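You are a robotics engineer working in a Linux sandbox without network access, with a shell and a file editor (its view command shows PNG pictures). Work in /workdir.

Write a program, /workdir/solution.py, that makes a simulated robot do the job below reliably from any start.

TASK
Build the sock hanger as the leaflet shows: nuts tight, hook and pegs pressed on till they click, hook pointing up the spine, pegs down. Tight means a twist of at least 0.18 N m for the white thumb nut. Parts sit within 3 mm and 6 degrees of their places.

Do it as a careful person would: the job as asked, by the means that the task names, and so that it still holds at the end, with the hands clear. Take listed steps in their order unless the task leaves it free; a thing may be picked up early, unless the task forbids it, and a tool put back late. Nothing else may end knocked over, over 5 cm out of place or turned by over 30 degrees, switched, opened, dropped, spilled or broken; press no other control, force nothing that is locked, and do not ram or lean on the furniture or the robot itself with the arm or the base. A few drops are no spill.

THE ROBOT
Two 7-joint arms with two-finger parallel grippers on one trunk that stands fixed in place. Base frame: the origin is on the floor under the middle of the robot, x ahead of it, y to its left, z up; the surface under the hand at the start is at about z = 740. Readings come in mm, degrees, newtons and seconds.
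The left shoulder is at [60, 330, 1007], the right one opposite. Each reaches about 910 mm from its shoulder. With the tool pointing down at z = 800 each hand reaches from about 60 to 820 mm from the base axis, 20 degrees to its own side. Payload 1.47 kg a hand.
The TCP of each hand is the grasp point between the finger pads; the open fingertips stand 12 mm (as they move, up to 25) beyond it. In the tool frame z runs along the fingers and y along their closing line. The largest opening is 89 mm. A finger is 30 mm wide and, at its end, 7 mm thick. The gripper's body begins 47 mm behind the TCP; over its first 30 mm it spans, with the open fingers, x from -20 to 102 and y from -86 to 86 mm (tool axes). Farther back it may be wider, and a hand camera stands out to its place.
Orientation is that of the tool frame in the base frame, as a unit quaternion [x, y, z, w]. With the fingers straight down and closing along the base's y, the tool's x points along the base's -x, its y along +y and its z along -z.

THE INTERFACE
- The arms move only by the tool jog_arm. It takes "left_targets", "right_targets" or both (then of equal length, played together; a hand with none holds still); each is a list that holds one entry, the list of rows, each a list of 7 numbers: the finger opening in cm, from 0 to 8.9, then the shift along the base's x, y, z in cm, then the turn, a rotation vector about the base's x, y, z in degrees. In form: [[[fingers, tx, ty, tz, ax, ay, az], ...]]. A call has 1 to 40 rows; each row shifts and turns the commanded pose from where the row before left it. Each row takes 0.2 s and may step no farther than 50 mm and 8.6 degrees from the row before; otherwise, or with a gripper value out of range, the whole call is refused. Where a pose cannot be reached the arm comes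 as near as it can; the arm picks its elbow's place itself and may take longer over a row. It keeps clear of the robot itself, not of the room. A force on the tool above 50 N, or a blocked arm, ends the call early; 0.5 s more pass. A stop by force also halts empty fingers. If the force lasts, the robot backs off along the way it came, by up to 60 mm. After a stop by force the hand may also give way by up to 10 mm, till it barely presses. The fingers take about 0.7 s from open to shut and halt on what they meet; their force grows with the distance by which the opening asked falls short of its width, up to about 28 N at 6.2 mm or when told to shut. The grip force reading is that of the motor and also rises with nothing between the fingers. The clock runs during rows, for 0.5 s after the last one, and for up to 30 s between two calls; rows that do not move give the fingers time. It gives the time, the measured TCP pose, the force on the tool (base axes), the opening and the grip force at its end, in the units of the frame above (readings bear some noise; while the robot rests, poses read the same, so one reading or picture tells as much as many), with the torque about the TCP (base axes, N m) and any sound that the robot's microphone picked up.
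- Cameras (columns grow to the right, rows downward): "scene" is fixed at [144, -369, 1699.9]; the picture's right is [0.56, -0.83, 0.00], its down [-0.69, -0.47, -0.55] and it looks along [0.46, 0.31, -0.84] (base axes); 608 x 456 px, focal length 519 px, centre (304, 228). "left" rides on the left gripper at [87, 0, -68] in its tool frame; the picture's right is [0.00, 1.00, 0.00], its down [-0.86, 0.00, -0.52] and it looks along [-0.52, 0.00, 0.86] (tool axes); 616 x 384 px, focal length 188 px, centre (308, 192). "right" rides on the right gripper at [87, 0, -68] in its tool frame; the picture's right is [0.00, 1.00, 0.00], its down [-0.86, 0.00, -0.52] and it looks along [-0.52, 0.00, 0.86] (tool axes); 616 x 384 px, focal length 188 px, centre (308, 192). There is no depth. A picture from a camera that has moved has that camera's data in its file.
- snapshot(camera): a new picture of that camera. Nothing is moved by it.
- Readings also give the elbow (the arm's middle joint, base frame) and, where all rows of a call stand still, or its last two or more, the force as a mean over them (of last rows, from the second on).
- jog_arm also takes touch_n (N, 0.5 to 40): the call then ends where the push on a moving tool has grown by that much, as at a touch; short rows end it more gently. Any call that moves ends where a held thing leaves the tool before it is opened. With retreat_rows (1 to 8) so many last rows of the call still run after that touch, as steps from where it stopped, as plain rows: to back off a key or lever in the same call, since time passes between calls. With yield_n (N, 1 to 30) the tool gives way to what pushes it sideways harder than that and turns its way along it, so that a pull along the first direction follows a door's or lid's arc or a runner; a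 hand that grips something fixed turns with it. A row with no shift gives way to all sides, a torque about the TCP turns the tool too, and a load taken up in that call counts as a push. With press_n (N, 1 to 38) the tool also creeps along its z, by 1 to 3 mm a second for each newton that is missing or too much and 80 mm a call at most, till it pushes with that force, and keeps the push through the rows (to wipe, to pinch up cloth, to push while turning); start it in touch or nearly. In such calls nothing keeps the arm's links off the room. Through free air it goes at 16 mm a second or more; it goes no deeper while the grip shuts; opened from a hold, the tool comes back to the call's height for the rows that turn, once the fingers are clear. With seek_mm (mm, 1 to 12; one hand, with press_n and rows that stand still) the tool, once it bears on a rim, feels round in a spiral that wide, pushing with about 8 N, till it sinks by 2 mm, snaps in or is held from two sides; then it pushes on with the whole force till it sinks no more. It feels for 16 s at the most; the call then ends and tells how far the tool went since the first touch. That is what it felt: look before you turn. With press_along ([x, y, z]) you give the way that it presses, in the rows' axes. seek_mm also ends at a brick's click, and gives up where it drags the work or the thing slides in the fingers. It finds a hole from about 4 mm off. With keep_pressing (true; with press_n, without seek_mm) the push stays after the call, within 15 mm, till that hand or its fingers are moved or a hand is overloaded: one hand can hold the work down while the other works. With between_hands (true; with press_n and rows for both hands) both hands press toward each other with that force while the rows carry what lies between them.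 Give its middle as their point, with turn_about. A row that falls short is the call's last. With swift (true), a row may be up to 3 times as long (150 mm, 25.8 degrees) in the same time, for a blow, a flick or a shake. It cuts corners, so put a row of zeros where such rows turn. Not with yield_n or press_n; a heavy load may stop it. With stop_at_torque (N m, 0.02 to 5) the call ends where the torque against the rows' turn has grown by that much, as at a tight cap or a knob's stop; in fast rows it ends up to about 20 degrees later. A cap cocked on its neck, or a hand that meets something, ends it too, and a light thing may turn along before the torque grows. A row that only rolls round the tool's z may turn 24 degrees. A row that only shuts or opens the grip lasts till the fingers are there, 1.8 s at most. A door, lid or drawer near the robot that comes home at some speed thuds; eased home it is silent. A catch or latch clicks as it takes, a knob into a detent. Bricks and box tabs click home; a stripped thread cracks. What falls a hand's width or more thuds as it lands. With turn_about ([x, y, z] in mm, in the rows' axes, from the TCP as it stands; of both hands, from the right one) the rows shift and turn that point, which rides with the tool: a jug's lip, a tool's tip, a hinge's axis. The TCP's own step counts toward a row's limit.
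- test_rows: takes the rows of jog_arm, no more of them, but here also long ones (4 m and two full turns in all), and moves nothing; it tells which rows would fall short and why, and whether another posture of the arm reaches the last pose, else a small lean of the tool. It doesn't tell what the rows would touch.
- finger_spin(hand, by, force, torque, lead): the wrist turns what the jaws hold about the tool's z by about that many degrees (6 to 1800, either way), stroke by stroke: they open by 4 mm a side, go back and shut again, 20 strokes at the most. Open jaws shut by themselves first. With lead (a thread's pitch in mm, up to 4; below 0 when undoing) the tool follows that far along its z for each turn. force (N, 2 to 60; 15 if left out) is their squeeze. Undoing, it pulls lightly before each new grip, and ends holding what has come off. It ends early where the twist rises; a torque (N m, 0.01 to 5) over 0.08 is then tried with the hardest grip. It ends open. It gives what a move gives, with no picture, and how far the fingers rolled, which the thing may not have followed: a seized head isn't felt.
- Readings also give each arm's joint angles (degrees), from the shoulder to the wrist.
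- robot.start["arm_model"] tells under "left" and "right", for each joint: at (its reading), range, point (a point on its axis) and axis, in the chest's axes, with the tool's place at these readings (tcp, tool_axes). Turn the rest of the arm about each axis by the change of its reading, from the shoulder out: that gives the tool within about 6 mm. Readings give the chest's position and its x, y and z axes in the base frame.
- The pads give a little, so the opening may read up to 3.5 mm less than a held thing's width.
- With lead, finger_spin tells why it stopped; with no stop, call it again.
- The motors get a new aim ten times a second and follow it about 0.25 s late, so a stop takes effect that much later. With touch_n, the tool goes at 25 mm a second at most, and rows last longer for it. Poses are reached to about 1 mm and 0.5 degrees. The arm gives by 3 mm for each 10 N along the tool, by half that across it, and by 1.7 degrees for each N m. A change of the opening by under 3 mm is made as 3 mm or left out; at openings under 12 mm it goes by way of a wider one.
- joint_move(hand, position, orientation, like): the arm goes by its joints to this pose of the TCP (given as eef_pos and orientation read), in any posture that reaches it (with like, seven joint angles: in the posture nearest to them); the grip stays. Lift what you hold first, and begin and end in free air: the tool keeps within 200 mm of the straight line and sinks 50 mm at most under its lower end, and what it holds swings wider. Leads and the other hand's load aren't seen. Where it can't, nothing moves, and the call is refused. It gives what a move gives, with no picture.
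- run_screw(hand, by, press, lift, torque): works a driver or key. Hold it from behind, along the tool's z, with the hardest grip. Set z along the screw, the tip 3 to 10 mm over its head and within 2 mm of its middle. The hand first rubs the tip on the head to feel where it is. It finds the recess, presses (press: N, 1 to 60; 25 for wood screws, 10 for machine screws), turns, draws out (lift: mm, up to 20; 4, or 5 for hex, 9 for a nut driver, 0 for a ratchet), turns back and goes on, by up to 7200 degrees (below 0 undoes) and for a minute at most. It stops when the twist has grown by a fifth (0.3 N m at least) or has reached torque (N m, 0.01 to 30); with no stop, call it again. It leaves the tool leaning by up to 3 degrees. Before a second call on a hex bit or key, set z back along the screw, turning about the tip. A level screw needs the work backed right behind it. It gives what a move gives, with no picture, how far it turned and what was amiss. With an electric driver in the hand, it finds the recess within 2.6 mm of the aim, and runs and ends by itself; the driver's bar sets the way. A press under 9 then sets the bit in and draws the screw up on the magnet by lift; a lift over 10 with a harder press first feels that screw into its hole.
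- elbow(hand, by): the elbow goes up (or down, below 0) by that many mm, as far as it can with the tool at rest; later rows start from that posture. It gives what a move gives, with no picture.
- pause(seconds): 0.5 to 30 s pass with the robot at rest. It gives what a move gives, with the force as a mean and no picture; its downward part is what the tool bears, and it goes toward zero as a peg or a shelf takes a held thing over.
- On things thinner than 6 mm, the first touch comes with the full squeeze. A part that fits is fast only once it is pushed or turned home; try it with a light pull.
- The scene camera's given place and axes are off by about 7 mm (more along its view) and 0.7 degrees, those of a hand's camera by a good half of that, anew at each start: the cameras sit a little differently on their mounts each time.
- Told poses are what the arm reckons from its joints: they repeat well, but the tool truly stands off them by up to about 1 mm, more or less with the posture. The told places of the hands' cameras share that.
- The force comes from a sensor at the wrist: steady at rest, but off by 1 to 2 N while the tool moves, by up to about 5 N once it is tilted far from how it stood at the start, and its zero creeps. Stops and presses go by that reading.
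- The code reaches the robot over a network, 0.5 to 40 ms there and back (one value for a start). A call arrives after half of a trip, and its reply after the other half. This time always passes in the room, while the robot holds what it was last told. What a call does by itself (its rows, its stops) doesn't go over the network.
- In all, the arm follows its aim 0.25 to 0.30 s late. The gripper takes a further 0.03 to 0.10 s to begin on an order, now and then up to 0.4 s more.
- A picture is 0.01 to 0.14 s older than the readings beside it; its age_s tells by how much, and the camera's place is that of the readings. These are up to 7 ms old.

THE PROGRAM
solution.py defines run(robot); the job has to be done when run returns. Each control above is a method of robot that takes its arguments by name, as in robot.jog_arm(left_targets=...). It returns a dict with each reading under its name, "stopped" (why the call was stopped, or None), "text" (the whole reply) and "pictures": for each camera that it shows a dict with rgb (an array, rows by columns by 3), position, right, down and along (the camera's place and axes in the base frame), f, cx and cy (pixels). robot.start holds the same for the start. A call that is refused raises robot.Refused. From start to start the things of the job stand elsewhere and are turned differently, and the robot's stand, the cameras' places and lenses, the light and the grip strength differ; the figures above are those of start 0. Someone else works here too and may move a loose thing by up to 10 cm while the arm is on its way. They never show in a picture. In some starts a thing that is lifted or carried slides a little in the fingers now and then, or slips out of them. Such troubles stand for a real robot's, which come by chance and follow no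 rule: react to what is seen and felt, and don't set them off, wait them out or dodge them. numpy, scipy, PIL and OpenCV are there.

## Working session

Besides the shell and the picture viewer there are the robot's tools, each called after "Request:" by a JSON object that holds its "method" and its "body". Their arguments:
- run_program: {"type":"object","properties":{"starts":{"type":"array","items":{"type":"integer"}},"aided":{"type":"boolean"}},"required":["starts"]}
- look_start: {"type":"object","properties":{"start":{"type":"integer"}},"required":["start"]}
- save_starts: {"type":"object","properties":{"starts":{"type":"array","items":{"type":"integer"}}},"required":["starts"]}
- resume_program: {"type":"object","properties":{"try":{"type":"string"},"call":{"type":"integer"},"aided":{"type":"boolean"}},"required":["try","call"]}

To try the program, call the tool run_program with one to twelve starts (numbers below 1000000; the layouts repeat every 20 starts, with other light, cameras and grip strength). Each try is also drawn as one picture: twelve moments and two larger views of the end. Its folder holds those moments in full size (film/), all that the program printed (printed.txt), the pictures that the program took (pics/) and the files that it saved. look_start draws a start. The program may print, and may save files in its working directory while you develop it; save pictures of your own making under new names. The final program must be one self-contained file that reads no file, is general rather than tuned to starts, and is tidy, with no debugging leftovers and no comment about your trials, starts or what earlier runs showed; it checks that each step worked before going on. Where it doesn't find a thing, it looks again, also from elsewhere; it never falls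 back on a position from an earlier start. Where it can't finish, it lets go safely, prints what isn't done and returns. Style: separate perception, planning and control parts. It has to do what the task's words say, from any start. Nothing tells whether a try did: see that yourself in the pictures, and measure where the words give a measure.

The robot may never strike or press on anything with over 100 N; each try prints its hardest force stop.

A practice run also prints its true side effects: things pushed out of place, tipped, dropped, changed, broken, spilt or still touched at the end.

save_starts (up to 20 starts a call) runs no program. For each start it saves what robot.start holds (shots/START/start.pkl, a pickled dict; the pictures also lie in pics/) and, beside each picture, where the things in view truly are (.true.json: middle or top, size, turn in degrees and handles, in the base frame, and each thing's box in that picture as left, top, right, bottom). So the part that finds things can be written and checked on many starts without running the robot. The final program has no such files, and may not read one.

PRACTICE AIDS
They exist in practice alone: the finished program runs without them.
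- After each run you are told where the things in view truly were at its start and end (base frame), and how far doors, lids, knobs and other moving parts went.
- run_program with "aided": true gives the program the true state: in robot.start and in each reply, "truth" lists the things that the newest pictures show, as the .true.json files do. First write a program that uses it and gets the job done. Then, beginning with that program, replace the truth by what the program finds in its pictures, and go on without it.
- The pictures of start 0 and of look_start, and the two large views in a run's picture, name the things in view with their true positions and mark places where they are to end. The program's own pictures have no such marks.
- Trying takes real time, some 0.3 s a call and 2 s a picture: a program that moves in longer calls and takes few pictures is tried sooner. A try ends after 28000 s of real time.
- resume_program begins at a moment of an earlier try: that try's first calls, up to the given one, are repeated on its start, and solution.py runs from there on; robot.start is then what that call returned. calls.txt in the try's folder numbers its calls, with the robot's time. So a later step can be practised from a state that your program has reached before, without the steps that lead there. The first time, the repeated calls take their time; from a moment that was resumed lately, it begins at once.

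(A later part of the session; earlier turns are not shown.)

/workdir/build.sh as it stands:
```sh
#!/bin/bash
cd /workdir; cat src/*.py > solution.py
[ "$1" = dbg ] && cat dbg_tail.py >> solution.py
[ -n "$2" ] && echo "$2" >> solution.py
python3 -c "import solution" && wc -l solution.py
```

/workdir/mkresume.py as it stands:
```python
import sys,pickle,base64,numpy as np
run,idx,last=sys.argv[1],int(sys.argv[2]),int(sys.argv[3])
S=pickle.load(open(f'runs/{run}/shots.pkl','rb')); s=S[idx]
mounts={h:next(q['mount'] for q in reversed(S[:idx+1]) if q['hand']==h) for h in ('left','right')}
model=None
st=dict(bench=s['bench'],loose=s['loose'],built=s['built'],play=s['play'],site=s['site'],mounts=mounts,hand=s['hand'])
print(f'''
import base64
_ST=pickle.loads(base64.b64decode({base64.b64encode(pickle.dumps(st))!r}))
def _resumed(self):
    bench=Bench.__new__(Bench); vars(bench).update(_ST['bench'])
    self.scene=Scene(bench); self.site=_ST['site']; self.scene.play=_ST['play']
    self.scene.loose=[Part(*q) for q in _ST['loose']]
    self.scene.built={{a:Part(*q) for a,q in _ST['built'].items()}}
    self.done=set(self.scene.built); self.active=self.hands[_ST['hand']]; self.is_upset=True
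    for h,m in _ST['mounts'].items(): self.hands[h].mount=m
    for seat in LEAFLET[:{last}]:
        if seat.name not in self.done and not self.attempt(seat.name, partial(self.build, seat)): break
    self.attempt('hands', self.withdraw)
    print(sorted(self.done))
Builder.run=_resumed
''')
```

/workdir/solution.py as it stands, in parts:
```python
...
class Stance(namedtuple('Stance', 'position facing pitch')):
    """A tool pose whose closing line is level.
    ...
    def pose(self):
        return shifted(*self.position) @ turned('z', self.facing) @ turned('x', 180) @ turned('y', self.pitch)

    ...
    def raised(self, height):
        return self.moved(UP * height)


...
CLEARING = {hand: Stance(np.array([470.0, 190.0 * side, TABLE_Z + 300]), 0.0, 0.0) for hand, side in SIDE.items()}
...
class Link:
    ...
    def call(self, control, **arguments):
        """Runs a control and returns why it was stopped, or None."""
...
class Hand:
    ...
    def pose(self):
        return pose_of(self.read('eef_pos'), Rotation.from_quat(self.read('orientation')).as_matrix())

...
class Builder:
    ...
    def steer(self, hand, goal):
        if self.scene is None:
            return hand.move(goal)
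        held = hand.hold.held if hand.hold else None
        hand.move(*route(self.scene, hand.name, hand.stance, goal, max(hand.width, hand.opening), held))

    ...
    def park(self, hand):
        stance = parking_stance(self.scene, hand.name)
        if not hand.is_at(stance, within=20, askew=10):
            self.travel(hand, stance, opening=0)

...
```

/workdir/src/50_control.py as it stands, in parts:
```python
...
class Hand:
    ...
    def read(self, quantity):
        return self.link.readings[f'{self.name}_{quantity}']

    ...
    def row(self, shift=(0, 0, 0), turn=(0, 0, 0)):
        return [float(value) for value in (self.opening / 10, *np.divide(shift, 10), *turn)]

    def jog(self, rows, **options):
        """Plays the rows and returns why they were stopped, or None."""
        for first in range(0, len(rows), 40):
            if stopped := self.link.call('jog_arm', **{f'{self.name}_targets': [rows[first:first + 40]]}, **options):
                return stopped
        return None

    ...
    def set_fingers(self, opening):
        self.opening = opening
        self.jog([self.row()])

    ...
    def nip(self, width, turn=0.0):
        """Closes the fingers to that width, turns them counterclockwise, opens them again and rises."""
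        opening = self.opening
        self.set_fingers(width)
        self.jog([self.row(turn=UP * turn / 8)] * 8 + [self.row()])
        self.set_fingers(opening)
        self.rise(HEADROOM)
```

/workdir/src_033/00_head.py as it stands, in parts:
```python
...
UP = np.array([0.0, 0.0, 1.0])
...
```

```bash
cd /workdir; cut -c1-235 runs/034_start63/trace.txt | grep -v "swing_to\|feel_toward" | head -100
```

```text
  698.6 > recover ()
  698.6   #1 picture 0 right
  698.6   scene  frame[0.7,0.8,0.1] err[-0.2,-0.8,-1.0,-1.4]tt0 play[0.9,-0.9]
  698.6 < recover  -> None 
  698.6 > build ( nut of the long bar)
  698.6   > aim_at ( [483.90,-3.69,772.55])
  702.1     #2 jog_arm right 8  [418.8,-53.9,820.1] F [0.3,-1.0,1.1] w 0.0 q [56,10,-19,132,5,38,-4]    
  702.1   < aim_at  -> right 
  702.1   #3 picture 1 right
  702.1   scene  frame[0.7,-0.6,0.0] err[0.5,-1.4,-1.0,-1.4]tt0 play[0.9,-0.9]
  702.1   > tighten ( nut of the long bar )
  702.1     = locate_seat ( nut of the long bar ) -> [484.6,-4.3,763.5,-86.3] 
  702.1     = misfit (nut [484.6,-4.3,763.5,-86.3] ) -> (0.35 0.00) 
  706.3     #4 jog_arm right 12  [489.7,-400.7,990.7] F [-0.2,-0.8,1.4] w 0.0 q [36,-10,-42,121,-8,67,-3]    
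  709.6     #5 jog_arm left 13  [483.5,-4.3,845.0] F [0.0,0.4,-0.2] w 0.0 q [45,22,-7,110,3,49,-2]    
  712.6     #6 jog_arm right 12  [580.3,-103.8,835.6] F [-0.3,-1.3,1.1] w 0.0 q [38,34,-28,99,46,65,55]    
  712.6     > hold_down (right [579.6,-103.5,789.9]f-66p-25)
  713.6       #7 jog_arm right 2  [579.2,-103.2,796.4] F [0.2,-1.2,1.5] w 0.0 q [38,37,-27,99,48,61,52]    
  715.1       #8 jog_arm right 5 {'press_n': 10, 'press_along': [0, 0, -1], 'keep_pressing': True} [579.9,-103.2,790.1] F [-3.5,-2.3,10.7] w 0.0 q [37,38,-26,99,48,61,52]    
  715.1     < hold_down  -> None 
  715.1     > reach_round ( left nut of the long bar )
  716.1       #9 jog_arm left 2  [485.4,-4.6,845.3] F [-0.2,0.2,-0.2] w 41.7 q [44,22,-7,110,3,49,-2]    
  716.1       #10 picture 2 left
  716.1       = locate_seat ( nut of the long bar ) -> [483.8,-4.0,763.5,-85.8] 
  718.4       #11 jog_arm left 2  [483.4,-3.7,820.5] F [-0.1,0.0,-0.6] w 41.7 q [46,24,-9,111,5,45,-4]    
  720.1         #12 jog_arm left 6 {'touch_n': 4} [483.7,-4.2,799.5] F [-0.1,0.0,-0.5] w 41.7 q [46,26,-8,112,6,42,-4]    
  720.1     < reach_round  -> left 
  720.1     > screw_down (left)
  732.3       #13 finger_spin left 0 {'by': 1080, 'force': 15, 'torque': 0.25, 'lead': 1.25} [484.3,-2.2,799.8] F [-0.2,0.0,-0.2] w 42.0 q [43,26,-5,112,4,42,-17]  the twist at the wrist rose to the torque asked for  7.0
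  733.5       #14 jog_arm left 3  [484.7,-2.5,845.7] F [0.2,-0.1,-0.4] w 42.0 q [43,21,-5,110,3,48,-16]    
  733.5     < screw_down  -> True 
  734.7     #15 jog_arm right 3  [579.0,-103.3,830.2] F [0.0,-0.9,1.1] w 0.0 q [38,34,-28,99,45,64,55]    
  735.7     #16 jog_arm right 2  [581.5,-103.1,836.3] F [0.3,-0.8,1.1] w 0.0 q [38,34,-28,98,44,65,56]    
  738.7     #17 jog_arm right 12  [490.0,-400.0,990.2] F [0.0,-1.0,0.7] w 0.0 q [35,-10,-42,121,-8,66,-3]    
  741.9     #18 jog_arm left 13  [489.1,399.8,990.5] F [0.1,0.0,-0.2] w 0.0 q [18,-8,-26,121,-4,66,-6]    
  745.1     #19 jog_arm right 13  [498.6,-2.8,846.3] F [-0.1,-0.9,0.6] w 60.0 q [54,24,-19,108,10,50,26]    
  745.1     #20 picture 3 right
  745.1     scene  frame[0.6,-0.2,0.7] err[-0.6,-0.7,-1.0,-1.2]tt0 play[0.5,-1.2]
  745.1     = swing_of ( long ) -> -1.95 [-1.0, -2.0, 248.0, 115.0]
  749.8     #21 jog_arm right 13  [489.2,-400.3,990.3] F [-0.2,-1.0,0.4] w 0.0 q [35,-10,-42,121,-7,66,-3]    
  753.0     #22 jog_arm left 13  [484.4,-4.6,845.3] F [0.7,0.1,-0.4] w 0.0 q [43,22,-5,110,2,49,-1]    
  756.0     #23 jog_arm right 12  [581.2,-102.2,835.7] F [-0.3,-1.1,0.8] w 0.0 q [38,34,-28,97,44,66,55]    
  756.0     > hold_down (right [581.0,-102.1,789.9]f-66p-25)
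  757.0       #24 jog_arm right 2  [580.9,-102.1,795.9] F [0.4,-1.1,0.8] w 0.0 q [37,38,-26,98,47,62,52]    
  758.6       #25 jog_arm right 5 {'press_n': 10, 'press_along': [0, 0, -1], 'keep_pressing': True} [582.2,-101.7,790.2] F [-3.9,-1.8,11.3] w 0.0 q [36,38,-25,98,48,61,51]    
  758.6     < hold_down  -> None 
  758.6     > reach_round ( left nut of the long bar )
  759.6       #26 jog_arm left 2  [484.8,-5.1,844.9] F [0.3,-0.2,-0.4] w 41.7 q [42,22,-5,110,3,48,-2]    
  759.6       #27 picture 4 left
  759.6       = locate_seat ( nut of the long bar ) -> [484.4,-5.6,763.5,-84.6] 
  761.8       #28 jog_arm left 2  [483.9,-5.8,821.1] F [0.4,-0.1,-0.1] w 41.7 q [43,24,-4,110,2,46,-1]    
  763.6         #29 jog_arm left 6 {'touch_n': 4} [484.9,-5.8,799.1] F [0.2,0.5,0.1] w 41.7 q [42,27,-4,111,3,43,-2]    
  763.6     < reach_round  -> left 
  763.6     > nip (left 0)
  764.8       #30 jog_arm left 1  [484.8,-5.7,799.2] F [0.8,1.1,-0.1] w 28.1 q [42,26,-4,111,3,43,-2]    
  767.2       #31 jog_arm left 9  [485.1,-5.6,799.2] F [0.8,-0.8,-0.1] w 28.1 q [51,27,-14,111,10,43,53]    
  768.1       #32 jog_arm left 1  [484.9,-5.5,799.3] F [0.3,-0.2,0.0] w 41.7 q [51,27,-14,111,10,43,53]    
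  769.3       #33 jog_arm left 3  [484.9,-5.8,845.2] F [0.1,-0.2,-0.4] w 42.0 q [52,22,-15,110,8,49,54]    
  769.3     < nip  -> None 
  769.3     > reach_round ( left beam )
  773.3       #34 jog_arm left 17  [473.5,103.6,826.0] F [0.3,-0.2,-0.2] w 28.1 q [31,12,-2,128,0,40,-55]    
  773.3       #35 picture 5 left
  773.3       = locate_seat ( beam ) -> [475.5,102.5,749.5,-85.4] 
  775.1       #36 jog_arm left 2  [472.1,102.1,801.4] F [0.4,-0.2,0.1] w 28.1 q [34,15,-5,128,3,37,-57]    
  776.9         #37 jog_arm left 6 {'touch_n': 4} [471.4,102.6,779.6] F [0.4,-0.2,-0.1] w 28.1 q [34,18,-5,128,3,34,-57]    
  776.9     < reach_round  -> left 
  776.9     > nip (left 13.00)
  777.9       #38 jog_arm left 1  [471.2,102.6,779.8] F [0.4,-0.4,0.0] w 12.8 q [34,18,-5,128,3,33,-57]    
  780.2       #39 jog_arm left 9  [471.3,102.6,779.8] F [0.2,-0.2,-0.2] w 12.8 q [34,18,-5,128,3,33,-57]    
  781.2       #40 jog_arm left 1  [471.8,102.1,779.9] F [0.1,-0.1,-0.3] w 28.1 q [34,18,-5,128,3,34,-57]    
  782.4       #41 jog_arm left 3  [471.1,102.4,825.7] F [0.5,0.0,-0.2] w 28.1 q [34,12,-5,127,2,41,-56]    
  782.4     < nip  -> None 
  782.4     > reach_round ( left nut of the long bar )
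  784.8       #42 jog_arm left 9  [484.6,-6.3,845.2] F [0.3,0.1,-0.5] w 42.0 q [45,22,-7,109,3,49,-2]    
  784.8       #43 picture 6 left
  784.8       = locate_seat ( nut of the long bar ) -> [484.2,-6.4,763.5,-83.1] 
  786.9       #44 jog_arm left 2  [484.0,-6.4,820.7] F [0.3,-0.1,-0.1] w 42.0 q [44,24,-6,111,4,45,-2]    
  788.7         #45 jog_arm left 6 {'touch_n': 4} [483.9,-6.6,799.6] F [0.5,-0.5,-0.4] w 42.0 q [44,26,-6,111,4,43,-2]    
  788.7     < reach_round  -> left 
  788.7     > screw_down (left)
  802.6       #46 finger_spin left 0 {'by': 1080, 'force': 15, 'torque': 0.25, 'lead': 1.25} [485.8,-5.8,799.6] F [0.0,0.0,0.0] w 41.7 q [42,26,-4,111,3,42,-0]  the twist at the wrist rose to the torque asked for  41.0
  803.8       #47 jog_arm left 3  [484.9,-5.6,845.7] F [0.4,-0.7,-0.2] w 41.7 q [42,22,-4,110,2,49,0]    
  803.8     < screw_down  -> True 
  805.0     #48 jog_arm right 3  [580.5,-102.3,830.4] F [0.0,-0.9,0.9] w 0.0 q [37,34,-27,97,44,66,55]    
  806.0     #49 jog_arm right 2  [584.5,-101.0,836.6] F [0.2,-0.9,1.4] w 0.0 q [36,34,-26,97,44,66,55]    
  809.0     #50 jog_arm right 12  [489.4,-400.1,989.3] F [0.1,-0.3,0.7] w 0.0 q [30,-9,-37,121,-6,66,-4]    
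  812.2     #51 jog_arm left 13  [489.8,400.1,990.3] F [0.1,-0.4,-0.2] w 0.0 q [17,-8,-25,121,-3,66,-6]    
  815.5     #52 jog_arm right 13  [498.6,-3.7,846.1] F [0.2,-0.5,1.1] w 60.0 q [53,24,-18,108,9,50,24]    
  815.5     #53 picture 7 right
  815.5     scene  frame[-0.7,-0.9,1.5] err[0.6,-0.2,-1.0,-0.3]tt0 play[-0.3,-0.6]
  815.5     = swing_of ( long ) -> -0.46 [-1.0, -1.0, 250.0, 115.0]
  815.5   < tighten  -> None 
  815.5 < build  -> None 
  820.2 #54 jog_arm right 13  [488.8,-400.1,990.1] F [0.2,-0.7,1.1] w 0.0 q [33,-10,-40,121,-7,66,-3]    
```

```bash
cd /workdir; python3 - <<'EOF'
p='src/50_control.py'; s=open(p).read()
old="""        opening = self.opening
        self.set_fingers(width)
        self.jog([self.row(turn=UP * turn / 8)] * 8 + [self.row()])
"""
new="""        opening, count = self.opening, int(np.ceil(turn / 8))
        self.set_fingers(width)
        self.jog([self.row(turn=UP * turn / count) for _ in range(count)] + [self.row()])
"""
assert old in s; open(p,'w').write(s.replace(old,new))
EOF
grep -n -B12 -A6 "forearm on" runs/032_start76/trace.txt | cut -c1-260 | head -40; grep -n "picture 1[4-8] " runs/032_start76/trace.txt
```

```text
368-  480.5     = resting_place ( <nut [460,80,804] y-66 t180> <hold left g10 [458.3,77.9,780.7]f54p-15 c20.2 relay> (<spine [572,-12,763] y-90 t0> <short [595,-17,757] y-90 t0> <long [507,-17,757] y-90 t0> <nut [513,-17,773] y-90 t0> <nut [601,-17,773] y-90 t
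369-  484.1     #170 jog_arm left 13  [640.9,-116.4,821.2] F [-0.1,-0.1,-0.5] w 27.6 q [79,76,-54,63,-10,51,96]    
370-  484.1     > set_down (left [641.1,-115.9,775.1]f30p60)
371-  485.1       #171 jog_arm left 2  [640.7,-114.9,798.6] F [-0.2,0.2,-0.6] w 27.6 q [79,78,-54,63,-10,50,98]    
372-  489.2         #172 jog_arm left 18 {'touch_n': 2.5} [641.0,-117.9,775.4] F [0.0,0.3,0.3] w 27.6 q [77,80,-53,60,-10,50,99]  stopped in row 18 (left hand): the force on the tool changed by as much as was asked; the commanded pose now l  
373-  489.2       = feel_toward (left [641.1,-115.9,772.1]f30p60) -> 3.31 
374-  489.2     < set_down  -> None 
375-  490.1     #173 jog_arm left 1  [641.0,-117.8,775.4] F [0.0,0.2,-0.2] w 39.6 q [77,80,-53,60,-10,50,99]    
376-  491.3     #174 jog_arm left 3  [640.9,-117.6,821.2] F [-0.5,0.0,-0.7] w 39.6 q [79,75,-54,64,-11,50,97]    
377-  491.3   < lay_down  -> None 
378-  491.3   = next_part ( nut of the short bar [572.0,-12.0,749.5,-90.0] ) -> (<nut [660,-107,763] y-148 t91> [600.8,-16.6,763.5,-89.6]) 
379-  491.3   > take ( <nut [660,-107,763] y-148 t91> [600.8,-16.6,763.5,-89.6])
380:  498.7     #175 jog_arm left 16  [496.2,370.8,979.6] F [0.2,0.0,-0.5] w 0.0 q [73,-30,-68,124,-31,68,19]  stopped in row 14 (left hand): the arm was blocked (forearm on something outside); the commanded pose is now t  
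381:  498.7   ! take the left hand was stopped in row 14 (left hand): the arm was blocked (forearm on something outside); the commanded pose is now the measured one
382:  498.7 ! build the left hand was stopped in row 14 (left hand): the arm was blocked (forearm on something outside); the commanded pose is now the measured one
383-  498.7 > recover ()
384-  498.7   #176 picture 45 left
385-  498.7 < recover  -> None 
386-  498.7 > build ( nut of the short bar)
387-  498.7   = next_part ( nut of the short bar [572.0,-12.0,749.5,-90.0] ) -> (<nut [660,-107,763] y-148 t91> [600.8,-16.6,763.5,-89.6]) 
388-  498.7   > take ( <nut [660,-107,763] y-148 t91> [600.8,-16.6,763.5,-89.6])
62:   80.6     #42 picture 14 left
64:   84.2     #44 picture 15 left
78:  101.9     #46 picture 16 left
83:  106.7       #48 picture 17 left
87:  110.3       #50 picture 18 left
```

```bash
cd /workdir; ./build.sh dbg; python3 mkresume.py 032_start76 16 0 >> solution.py; cat >> solution.py <<'EOF'
_old=Builder.run
def _t(self):
    w=self.withdraw; self.withdraw=lambda:None
    _old(self); self.withdraw=w
    hand=self.hands['left']; self.park(self.hands['right'])
    st=Stance(np.array([640.9,-117.6,821.2]),30.,60.)
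    for q in ([79,75,-54,64,-11,50,97],):
        self.steer(hand,CLEARING['left']); self.steer(hand,st.raised(80))
        self.link.call('joint_move',hand='left',position=st.position.tolist(),orientation=Rotation.from_matrix(st.pose[:3,:3]).as_quat().tolist(),like=q)
        print(hand.read('joint angles'))
        self.park(hand); print(hand.read('joint angles'),hand.read('elbow'))
Builder.run=_t
EOF
python3 -c "import solution"
```

```text
2376 solution.py
```

Request:
{"method": "resume_program", "body": {"try": "032_start76", "call": 46, "aided": true}}

```text
start 76: the program ran to its end; ended at 117 s after 8 calls; force stops 0; side effects: none; picture: runs/035_start76/film.png
truly, at the start (base frame, mm): white hanger spine middle [570.0, -148.0, 763.0], turned 66.0 degrees; short teal bar middle [581.0, 307.0, 757.0], turned 0.0 degrees; long teal bar middle [581.0, 242.0, 757.0], turned 0.0 degrees; white thumb nut middle [601.0, 11.0, 759.0], turned -72.0 degrees; pink hanger peg middle [680.0, -228.0, 756.0], turned -90.0 degrees; pink hanger peg middle [601.0, -412.0, 756.0], turned -8.0 degrees; pink hanger peg middle [488.0, -378.0, 756.0], turned -99.0 degrees; pink hanger peg middle [499.0, -439.0, 748.0], turned 27.0 degrees; white thumb nut middle [488.0, 18.0, 759.0], turned -118.0 degrees; pink hanger peg middle [582.0, -227.0, 756.0], turned -90.0 degrees; pink hanger peg middle [564.0, -401.0, 756.0], turned -1.0 degrees; pink hanger peg middle [661.0, -494.0, 746.0], turned -152.0 degrees; pink hanger peg middle [487.0, -338.0, 756.0], turned -93.0 degrees; pink hanger peg middle [484.0, -226.0, 756.0], turned -90.0 degrees; pink hanger peg middle [696.0, -380.0, 756.0], turned 96.0 degrees; white hanger hook middle [654.0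, 130.0, 758.0], turned 166.0 degrees
truly, at the end (base frame, mm): white hanger spine middle [570.0, -148.0, 763.0], turned 66.0 degrees; short teal bar middle [581.0, 307.0, 757.0], turned 0.0 degrees; long teal bar middle [581.0, 242.0, 757.0], turned 0.0 degrees; white thumb nut middle [601.0, 11.0, 759.0], turned -72.0 degrees; pink hanger peg middle [680.0, -228.0, 756.0], turned -90.0 degrees; pink hanger peg middle [601.0, -412.0, 756.0], turned -8.0 degrees; pink hanger peg middle [488.0, -378.0, 756.0], turned -99.0 degrees; pink hanger peg middle [499.0, -439.0, 748.0], turned 27.0 degrees; white thumb nut middle [488.0, 18.0, 759.0], turned -118.0 degrees; pink hanger peg middle [582.0, -227.0, 756.0], turned -90.0 degrees; pink hanger peg middle [564.0, -401.0, 756.0], turned -1.0 degrees; pink hanger peg middle [661.0, -494.0, 746.0], turned -152.0 degrees; pink hanger peg middle [487.0, -338.0, 756.0], turned -93.0 degrees; pink hanger peg middle [484.0, -226.0, 756.0], turned -90.0 degrees; pink hanger peg middle [696.0, -380.0, 756.0], turned 96.0 degrees; white hanger hook middle [654.0, 130.0, 758.0], turned 166.0 degrees
[]
[79.0, 75.5, -54.2, 63.2, -10.4, 51.0, 96.4]
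[27.5, -8.7, -34.8, 120.8, -5.5, 66.7, -4.6] [72.1, 356.9, 1303.0]
t 116.9 cpu 1
```

```bash
cd /workdir; ./build.sh; cat > unused.py <<'EOF'
import ast,re,collections
src=open('solution.py').read(); tree=ast.parse(src)
uses=collections.Counter()
for n in ast.walk(tree):
    if isinstance(n,ast.Name) and isinstance(n.ctx,ast.Load): uses[n.id]+=1
    if isinstance(n,ast.Attribute) and isinstance(n.ctx,ast.Load): uses[n.attr]+=1
for n in ast.walk(tree):
    if isinstance(n,(ast.FunctionDef,ast.ClassDef)) and not uses[n.name] and not n.name.startswith('__'): print('def',n.name)
    if isinstance(n,ast.Name) and isinstance(n.ctx,ast.Store) and not uses[n.id] and n.id!='_': print('name',n.id,n.lineno)
    if isinstance(n,ast.Attribute) and isinstance(n.ctx,ast.Store) and not uses[n.attr]: print('attr',n.attr,n.lineno)
    if isinstance(n,(ast.Import,ast.ImportFrom)):
        for a in n.names:
            if not uses[a.asname or a.name]: print('import',a.name)
    if isinstance(n,ast.FunctionDef):
        loc={m.id for m in ast.walk(n) if isinstance(m,ast.Name) and isinstance(m.ctx,ast.Load)}
        for a in n.args.args:
            if a.arg not in loc and a.arg!='self': print('arg',n.name,a.arg)
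        for m in ast.walk(n):
            if isinstance(m,ast.Name) and isinstance(m.ctx,ast.Store) and m.id not in loc and m.id!='_': print('local',n.name,m.id)
print([i+1 for i,l in enumerate(src.split('\n')) if len(l)>120], re.findall(r'open\(|pickle|truth|start \d|trial run',src))
EOF
python3 unused.py; sed -n 1,440p src/30_perception.py
```

```text
2287 solution.py
[] []


# ======================================================================================================
# Perception: pictures and the fitting of models to them
# ======================================================================================================

Matches = namedtuple('Matches', 'points pixels normals offset strength length gradient')

# How far a fit may shift (mm) and turn (rad) a part: one that lies on known ground, one that may be tilted,
# the assembly as a hand's camera sees it, a nut on its stud, and, in tool axes, a part between the fingers.
LYING = (50, 50, 0.01, 1e-4, 1e-4, 1)
ANYHOW = (50, 50, 6, 0.4, 0.4, 1)
UNCALIBRATED = (50, 50, 5, 0.015, 0.015, 1)
ANCHORED = (50, 50, 0.7, 0.003, 0.003, 1)
ON_STUD = (0.7, 0.7, 1.5, 0.003, 0.003, 1e-4)
IN_HAND = (4, 1, 0.7, 0.005, 0.05, 0.03)
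SURE = 0.4                      # the share of a part's edges that has to be found for its pose to be trusted
WIDE_SEARCH, NARROW_SEARCH = (5, 4, 3, 2, 1.5, 1.5), (3, 2, 1.5, 1.5)


def square(size):
    return np.ones((size, size), np.uint8)


def fill(mask, corners, value):
    cv2.fillConvexPoly(mask, cv2.convexHull(np.round(corners * 8).clip(-1e5, 1e5).astype(np.int32)), value, shift=3)


def sample(image, pixels, interpolation=cv2.INTER_LINEAR, border=cv2.BORDER_CONSTANT):
    return cv2.remap(image, pixels.astype(np.float32), None, interpolation, borderMode=border)


def without_colour_cast(rgb):
    r, g, b = cv2.split(cv2.GaussianBlur(rgb, (0, 0), 0.7))
    total = r + g + b + 20
    grey = (np.abs(r + b - 2 * g) < 0.08 * total) & (np.abs(r - b) < 0.07 * total) & (total > 140) & (total < 700)
    if grey.sum() < 500:
        return rgb
    cast = np.median(rgb[grey] / total[grey, None], axis=0)
    return rgb * (cast.mean() / cast)


class Picture:
    """A hand camera's picture: its colour classes and the signals in which the parts' edges show."""

    def __init__(self, shot, mount, fingers):
        self.focal, self.centre = shot['f'], np.array([shot['cx'], shot['cy']]) - 0.5
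        u, _, vt = np.linalg.svd(np.c_[shot['right'], shot['down'], shot['along']])
        self.told = pose_of(shot['position'], u @ vt)
        self.pose = self.told @ twisted(mount)
        self.clear = np.zeros(shot['rgb'].shape[:2], np.uint8)
        self.clear[2:int(self.centre[1] + 0.69 * self.focal), 2:-2] = 1      # the gripper's body fills the rest
        self.clear = self.behind(fingers).clear

        rgb = without_colour_cast(shot['rgb'].astype(np.float32))
        r, g, b = cv2.split(rgb)
        magenta = 4 * (r + b - 2 * g) / (cv2.GaussianBlur(r + g + b, (0, 0), 3) + 30)
        self.signals = {'pink': magenta, 'teal': -magenta, 'white': np.log(b + 12), 'shade': np.log(rgb.mean(2) + 12)}

        r, g, b = cv2.split(cv2.GaussianBlur(rgb, (0, 0), 0.7))
        total = r + g + b + 20
        magenta, yellow, teal = (r + b - 2 * g) / total, (r - b) / total, (g - r) / total
        ground = np.where(cv2.erode(self.clear, square(7)), b, np.median(b[self.clear > 0]))
        bright = b > 1.35 * cv2.morphologyEx(ground, cv2.MORPH_OPEN, square(65)) + 15
        classes = {'pink': magenta > 0.085, 'teal': teal > 0.055,
                   'wood': (yellow > 0.06) & (magenta < 0.04) & (magenta > -0.15),
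                   'white': bright & (np.abs(magenta) < 0.05) & (np.abs(yellow) < 0.065) & (teal < 0.04)}
        self.classes = {name: cv2.morphologyEx(mask.astype(np.uint8), cv2.MORPH_OPEN, square(2))
                        for name, mask in classes.items()}

    @property
    def eye(self):
        return self.pose[:3, 3]

    def project(self, points):
        local = (points - self.eye) @ self.pose[:3, :3]
        return self.centre + self.focal * local[..., :2] / np.maximum(local[..., 2:], 1)

    def rays(self, pixels):
        flat = (pixels - self.centre) / self.focal
        return np.concatenate([flat, np.ones_like(flat[..., :1])], -1) @ self.pose[:3, :3].T

    def ground(self, pixels, z):
        rays = self.rays(pixels)
        return self.eye + rays * (z - self.eye[2]) / np.minimum(rays[..., 2:], -1e-3)

    def blur(self, point):
        """Millimetres per pixel at a point on the bench."""
        ray = point - self.eye
        return ray @ ray / self.focal / max(-ray[2], 1)

    def is_clear(self, points):
        return sample(self.clear, self.project(points)[None], cv2.INTER_NEAREST)[0] > 0

    def silhouette(self, bodies, margin=0):
        mask = np.zeros_like(self.clear)
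        for body in bodies:
            if ((body - self.eye) @ self.pose[:3, 2]).min() > 10:
                fill(mask, self.project(body), 1)
        return cv2.dilate(mask, square(2 * margin + 1))

    def behind(self, bodies):
        """This picture with all that the convex bodies hide left out."""
        rest = copy(self)
        rest.clear = self.clear & (1 - self.silhouette(bodies, margin=2))
        return rest

    def around(self, point, radius):
        """This picture with all but a level disc round the point left out."""
        rest = copy(self)
        rest.clear = self.clear & self.silhouette([np.insert(arc(*point[:2], radius), 2, point[2], axis=1)])
        return rest

    def shows(self, part):
        return self.is_clear(part.cloud).mean()

    def cover(self, part):
        """The share of the part's silhouette that has its colour."""
        inside = (self.silhouette(part.bodies) & self.clear) > 0
        return self.classes[part.shape.colour][inside].mean() if inside.any() else 0.0

    def overlap(self, part):
        """Like `cover`, but the part's colour just outside its silhouette counts against it."""
        inside = self.silhouette(part.bodies)
        around = cv2.dilate(inside, square(2 * int(10 / self.blur(part.middle)) + 1))
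        coloured = self.classes[part.shape.colour] & around
        return (inside & coloured & self.clear).sum() / (((inside | coloured) & self.clear).sum() + 1)

    def matches(self, part, reach):
        """For each edge sample of the model, the picture's edge within `reach` pixels across it."""
        shape, rotation = part.shape, part.pose[:3, :3]
        index, side, is_outline, length = shape.edges(apply(inverse(part.pose), self.eye), rotation[2])
        points = apply(part.pose, shape.points[index])
        seen = self.is_clear(points) if len(index) else np.zeros(0, bool)
        if seen.sum() < 5:
            return None
        index, side, is_outline, length, points = (values[seen] for values in (index, side, is_outline, length, points))
        pixels = self.project(points)
        along = self.project(points + 0.1 * shape.tangent[index] @ rotation.T) - pixels
        outward = self.project(points + 0.1 * side @ rotation.T) - pixels
        normals = np.c_[-along[:, 1], along[:, 0]] / np.maximum(np.linalg.norm(along, axis=1), 1e-9)[:, None]
        normals *= np.sign((outward * normals).sum(1))[:, None]

        steps = np.arange(-reach - 1.5, reach + 1.51, 0.5)
        across = pixels[:, None] + steps[:, None] * normals[:, None]
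        colour, shade = (sample(self.signals[name], across, cv2.INTER_CUBIC, cv2.BORDER_REPLICATE)
                         for name in (shape.colour, 'shade'))
        profile = np.where(is_outline[:, None], colour, shade)
        fall = (profile[:, :-4] + profile[:, 1:-3] - profile[:, 3:-1] - profile[:, 4:]) / 2
        before, peak, after, steps = fall[:, :-2], fall[:, 1:-1], fall[:, 2:], steps[3:-3]
        merit = np.where((peak >= before) & (peak > after), peak, 0) * np.exp(-0.5 * (steps / reach) ** 2)
        best = np.arange(len(merit)), merit.argmax(1)
        bend = np.minimum(before[best] - 2 * peak[best] + after[best], -1e-6)
        offset = steps[best[1]] + np.clip(0.25 * (before[best] - after[best]) / bend, -0.25, 0.25)
        strength = np.clip((np.where(merit[best] > 0, peak[best], 0) - 0.04) / 0.2, 0, 1)

        scale = self.focal / ((points - self.eye) @ self.pose[:3, 2])
        gradient = np.c_[normals, -(normals * (pixels - self.centre)).sum(1) / self.focal] * scale[:, None]
        return Matches(points, pixels, normals, offset, strength, np.minimum(length * scale, 2),
                       gradient @ self.pose[:3, :3].T)


def fit(parts, pictures, freedom, reaches=WIDE_SEARCH, axes=np.eye(3)):
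    """Moves the parts as one rigid body until their edges meet those in the pictures."""
    pivot, moved = np.mean([part.middle for part in parts], axis=0), np.zeros(6)
    turned_axes = np.kron(np.eye(2), axes)
    prior = turned_axes @ np.diag(1 / np.square(freedom)) @ turned_axes.T
    for reach in reaches:
        normal, pull = prior.copy(), -prior @ moved
        for part, picture in product(parts, pictures):
            if found := picture.matches(part, reach):
                weight = 0.3 * found.strength * found.length / (1 + (found.offset / (0.35 * reach)) ** 2) ** 2
                jacobian = np.c_[found.gradient, np.cross(found.points - pivot, found.gradient)]
                normal += jacobian.T @ (jacobian * weight[:, None])
                pull += jacobian.T @ (weight * found.offset)
        step = np.linalg.solve(normal, pull)
        motion = nudged(shifted(*pivot), step) @ shifted(*-pivot)
        for part in parts:
            part.pose = motion @ part.pose
        pivot, moved = pivot + step[:3], moved + step


def slide_onto_colour(parts, picture, within=16.0):
    """Shifts the parts over the ground to where their silhouettes cover most of their colours; returns that share."""
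    middle = np.mean([part.middle for part in parts], axis=0)
    reach = int(np.clip(within * picture.focal / np.linalg.norm(middle - picture.eye), 2, 200))
    scores, area = np.zeros((2 * reach + 1, 2 * reach + 1), np.float32), 1
    for part in parts:
        stencil = picture.silhouette(part.bodies)
        left, top, width, height = cv2.boundingRect(stencil)
        area += int(stencil.sum())
        if width:
            colour = np.pad(np.where(picture.clear, picture.classes[part.shape.colour], 0.4), reach)
            field = colour[top:top + height + 2 * reach, left:left + width + 2 * reach]
            stencil = stencil[top:top + height, left:left + width]
            scores += cv2.matchTemplate(field.astype(np.float32), stencil.astype(np.float32), cv2.TM_CCORR)
    steps = np.indices(scores.shape)[::-1].reshape(2, -1).T - reach
    step = steps[np.argmax((scores.ravel() + 1) * (1 - 0.15 * np.linalg.norm(steps, axis=1) / reach))]
    shift = picture.ground(picture.project(middle) + step, middle[2]) - middle
    for part in parts:
        part.pose = shifted(*shift) @ part.pose
    return scores.max() / area


def slide_in_depth(part, pictures):
    """Moves the part along the first picture's line of sight to where the other pictures show it too."""
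    sight = (part.middle - pictures[0].eye) / (part.middle - pictures[0].eye)[2]
    moved = [part.at(shifted(*sight * height) @ part.pose) for height in (0, 4, -4, 8, -8, 12, -12, 17)]
    part.pose = max(moved, key=lambda guess: sum(picture.overlap(guess) for picture in pictures[1:])).pose


def agreement(parts, pictures):
    """The share of the models' visible edges that the pictures bear out."""
    found = [matches for part, picture in product(parts, pictures) if (matches := picture.matches(part, 1.5))]
    borne_out = sum((m.length * np.minimum(2 * m.strength, 1) * np.exp(-(m.offset / 0.8) ** 2)).sum() for m in found)
    return borne_out / (sum(m.length.sum() for m in found) + 20)


def ring_evidence(part, picture):
    """Above zero where a peg's spring ring cuts across the pink of its handles as it should, below where it doesn't."""
    sight = picture.eye - part.middle
    if part.kind != 'peg' or picture.blur(part.middle) > 1.3 or sight @ part.pose[:3, 2] < 0.6 * np.linalg.norm(sight):
        return 0.0
    handles = np.array([[(side * 5.3, -26.7, 11.4), (side * 4.85, -29.3, 11.4), (side * 4.4, -31.9, 11.4)]
                        for side in (-1, 1)])
    before, crossing, after = sample(picture.signals['pink'], picture.project(apply(part.pose, handles))).mean(0)
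    dip = 1 - 2 * crossing / max(before + after, 0.1)
    return float(np.clip(2 * (dip - 0.12), -0.2, 0.2))


def hole_evidence(part, picture):
    """Above zero where the end of a nut that faces the camera is open or closed as it should be, else below."""
    facing = unit(picture.eye - part.middle) @ part.pose[:3, 2]
    if part.kind != 'nut' or picture.blur(part.middle) > 1.5 or abs(facing) < 0.5:
        return 0.0
    rings = np.insert([arc(0, 0, radius, count=12) for radius in (2, 7)], 2, 18.0 * (facing > 0), axis=2)
    middle, rim = sample(picture.signals['shade'], picture.project(apply(part.pose, rings)))
    return float(np.clip(np.median(rim) - np.percentile(middle, 25) - 0.3, -0.15, 0.15) * -np.sign(facing))


def merit(part, pictures):
    marks = max((ring_evidence(part, picture) + hole_evidence(part, picture) for picture in pictures), key=abs)
    return agreement([part], pictures) + np.mean([picture.overlap(part) for picture in pictures]) + marks


def best_fit(guesses, pictures, freedom):
    for guess in guesses:
        slide_onto_colour([guess], pictures[0])
        fit([guess], pictures, freedom)
    return max(guesses, key=lambda guess: merit(guess, pictures))


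def refit_held(held, tool, picture):
    """The part between the fingers, in the tool frame, as the picture shows it; None if it doesn't."""
    guesses = [held.at(tool @ shifted(x=slide) @ held.pose) for slide in (0, 5, -5, 10, -10)]
    for guess in guesses:
        fit([guess], [picture], IN_HAND, axes=tool[:3, :3])
    best = max(guesses, key=lambda guess: agreement([guess], [picture]) + 0.05 * (guess is guesses[0]))
    return held.at(inverse(tool) @ best.pose) if agreement([best], [picture]) > 0.75 * SURE else None


@cache
def stencils(kind, cell):
    """The part's outline from above, about its middle, at yaws fine enough for a first guess."""
    shape = SHAPES[kind]
    half = int(shape.radius / cell) + 1
    found = []
    for yaw in np.linspace(0, 360, 1 if kind == 'nut' else 2 * int(shape.radius * 0.45), endpoint=False):
        stencil = np.zeros((2 * half + 1, 2 * half + 1), np.float32)
        for body in shape.bodies:
            fill(stencil, apply(turned('z', yaw), body - shape.middle)[:, :2] / cell + half, 1)
        found.append((yaw, stencil))
    return found


def explain_blob(picture, blob, kinds, bench, cell=2.5):
    """The parts, lying flat, whose outlines make up a blob of their colour."""
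    z = bench.board_z + 3
    spots = picture.ground(np.argwhere(blob)[:, ::-1], z)
    margin = max(SHAPES[kind].radius for kind in kinds) + 10
    low, high = spots.min(0) - margin, spots.max(0) + margin
    x, y = np.meshgrid(np.arange(low[0], high[0], cell), np.arange(low[1], high[1], cell))
    cells = np.dstack([x, y, np.full_like(x, z)])
    votes = sample(np.where(blob, 1, -0.7 * picture.clear).astype(np.float32), picture.project(cells))
    parts = []
    while len(parts) < 4:
        ranked = []
        for kind in kinds:
            for yaw, stencil in stencils(kind, cell):
                _, score, _, (column, row) = cv2.minMaxLoc(cv2.matchTemplate(votes, stencil, cv2.TM_CCORR))
                if score > 0.2 * stencil.sum():
                    ranked.append((score, kind, yaw, row, column, stencil))
        if not ranked:
            break
        _, kind, yaw, row, column, stencil = max(ranked, key=lambda entry: entry[0])
        size = len(stencil)
        votes[row:row + size, column:column + size][cv2.dilate(stencil, square(5)) > 0] = -0.2
        guesses = [bench.laid(kind, turned('z', yaw + flip), picture.eye, cells[row + size // 2, column + size // 2])
                   for flip in (0, 180)]
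        parts.append(best_fit(guesses, [picture], LYING))
    return parts


def sightings(pictures, parts):
    """Which points of which part show where in which picture, however far off the camera's told place is."""
    found = []
    for (view, picture), (index, part) in product(enumerate(pictures), enumerate(parts)):
        if picture.blur(part.middle) < 2.6 and picture.shows(part) > 0.45:
            guesses = [part.at(shifted(z=z) @ part.pose) for z in (-6, 0, 6)]
            fitted = best_fit(guesses, [picture], UNCALIBRATED)
            if agreement([fitted], [picture]) > 0.5:
                edges = picture.matches(fitted, 1.5)
                found.append((view, index, apply(inverse(fitted.pose), edges.points),
                              edges.pixels + edges.normals * edges.offset[:, None], edges.normals,
                              0.5 * np.sqrt(edges.strength * edges.length)))
    return found


def calibrate(pictures, parts):
    """A camera's true seat on its hand, from level parts that it saw from several sides; None if it saw too few."""
    def residuals(values):
        slacks, places = np.split(values[6:].reshape(-1, 3), [len(pictures)])
        errors = [2 * slacks.ravel(), 0.01 * places.ravel(), 0.1 * values[:3], 50 * values[3:6]]
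        for view, index, points, pixels, normals, weight in seen:
            picture, (x, y, yaw) = pictures[view], places[index]
            camera = shifted(*slacks[view]) @ picture.told @ twisted(values[:6])
            local = apply(inverse(camera) @ parts[index].pose @ level(x, y, 0, yaw), points)
            miss = picture.centre + picture.focal * local[:, :2] / local[:, 2:] - pixels
            errors.append(weight * (miss * normals).sum(1))
        return np.concatenate(errors)

    values = np.zeros(6 + 3 * len(pictures) + 3 * len(parts))
    for _ in range(2):
        seen = sightings(pictures, parts)
        sides = {(index, round(bearing(pictures[view].told[:3, 0]) / 60)) for view, index, *_ in seen}
        if len(sides) - len({index for index, _ in sides}) < 2:
            return None
        values = least_squares(residuals, values, loss='soft_l1', f_scale=0.3, x_scale='jac', max_nfev=15).x
        for picture in pictures:
            picture.pose = picture.told @ twisted(values[:6])
    return values[:6]


# ======================================================================================================
# Perception: the bench and the parts on it
# ======================================================================================================

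GRID_CELL, GRID_CORNER, GRID_SIZE = 3.0, np.array([120.0, -900.0]), (600, 330)
LEAFLET_HEIGHT, LEAFLET_LEAN = 275.0, 0.45


def grid_points(z):
    rows, columns = np.indices(GRID_SIZE)
    return np.dstack([GRID_CORNER[0] + GRID_CELL * columns, GRID_CORNER[1] + GRID_CELL * rows, np.full(GRID_SIZE, z)])


def regions(mask, least_area):
    """The outlines of a grid mask's regions in mm, the largest first."""
    outlines = cv2.findContours(mask.astype(np.uint8), cv2.RETR_EXTERNAL, cv2.CHAIN_APPROX_NONE)[0]
    outlines = [(GRID_CORNER + GRID_CELL * outline[:, 0]).astype(np.float32) for outline in outlines]
    return sorted((outline for outline in outlines if cv2.contourArea(outline) > least_area),
                  key=cv2.contourArea, reverse=True)


def side_planes(outline):
    """Upright planes (normal, offset) round an outline's convex hull, facing outward."""
    return np.insert(ConvexHull(outline).equations, 2, 0.0, axis=1)


def rectangle_planes(outline):
    """The four sides of a rectangular outline, regardless of bumps on them."""
    rough = side_planes(cv2.boxPoints(cv2.minAreaRect(outline)))
    nearest = (outline @ rough[:, :2].T + rough[:, 3]).argmax(1)
    normal = max(rough, key=lambda plane: plane[0])[:2]
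    for side in np.flatnonzero(rough[:, 0] < -0.7):
        dx, dy, _, _ = cv2.fitLine(outline[nearest == side], cv2.DIST_L1, 0, 0.01, 0.001).ravel()
        normal = np.array([dy, -dx]) * np.sign(dy)
    planes = []
    for side, plane in enumerate(rough):
        way = direction(bearing(normal) + 90 * round((bearing(plane) - bearing(normal)) / 90))
        planes.append(np.r_[way, -np.median(outline[nearest == side] @ way[:2])])
    return np.array(planes)


def outside(planes, points):
    """How far the points are outside a convex solid; below zero within it."""
    return (points @ planes[:, :3].T + planes[:, 3]).max(-1)


class Bench:
    """The wooden table, the dark board on it, and what stands in the hands' way: leaflet and side walls."""

    def __init__(self, pictures, board_z):
        self.board_z, self.table_z = board_z, board_z - BOARD_THICKNESS
        cells = grid_points(board_z)
        seen, wood = np.zeros(GRID_SIZE), np.zeros(GRID_SIZE)
        for picture in pictures:
            pixels = picture.project(cells)
            seen += sample(picture.clear, pixels, cv2.INTER_NEAREST)
            wood += sample(picture.classes['wood'] & picture.clear, pixels, cv2.INTER_NEAREST)
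        is_wood = cv2.morphologyEx((wood > 0.5 * seen).astype(np.uint8), cv2.MORPH_OPEN, square(3))
        top = regions(is_wood, 20000)
        if not top:
            raise Setback('the table is not in view')
        self.table = side_planes(np.vstack(top))
        on_table = outside(self.table, cells) < -GRID_CELL

        covered = ((wood <= 0.5 * seen) & on_table).astype(np.uint8)
        boards = regions(cv2.morphologyEx(covered, cv2.MORPH_OPEN, square(25)), 100000)
        if not boards:
            raise Setback('the board is not in view')
        self.board = rectangle_planes(boards[0])
        self.ahead = bearing(max(self.board, key=lambda plane: plane[0]))

        covered[outside(self.board, cells) < 20] = 0
        hidden = covered & cv2.dilate(cv2.erode(covered, square(11)), square(19))
        self.leaflets = [self._wedge(outline) for outline in regions(hidden, 10000)]
        self.walls = [np.r_[-normal, (np.vstack(top) @ normal[:2]).max()][None]
                      for normal in (direction(self.ahead - 90), direction(self.ahead + 90))]

    def _wedge(self, outline):
        """The space that a leaflet and its stand take up, from the foot of the region that they hide."""
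        def foot(angle):
            depth = outline @ direction(angle)[:2]
            return outline[np.abs(depth - np.percentile(depth, 8)) < 4]

        angle = max(self.ahead + np.arange(-30, 30, 0.5), key=lambda angle: len(foot(angle)))
        ways = [direction(angle + side) for side in (180, 90, -90)]
        planes = [np.r_[way, -(foot(angle) @ way[:2]).max() - 3] for way in ways]
        planes[0] += LEAFLET_LEAN * np.array([0, 0, 1, -self.table_z])
        return np.vstack([*planes, (0, 0, 1, -self.table_z - LEAFLET_HEIGHT)])

    def ground_z(self, points, margin=0.0):
        return np.where(outside(self.board, points) < margin, self.board_z, self.table_z)

    def room(self, points):
        """The least distance of the points from leaflet and walls."""
        return min(outside(planes, points).min() for planes in self.leaflets + self.walls)

    def room_for_arm(self, stance):
```

```bash
cd /workdir; ./build.sh; cp -r src src_036; cp solution.py solution_036.py; md5sum solution.py
```

```text
2287 solution.py
f4946029d6828f39cdfd078dd381fa56  solution.py
```

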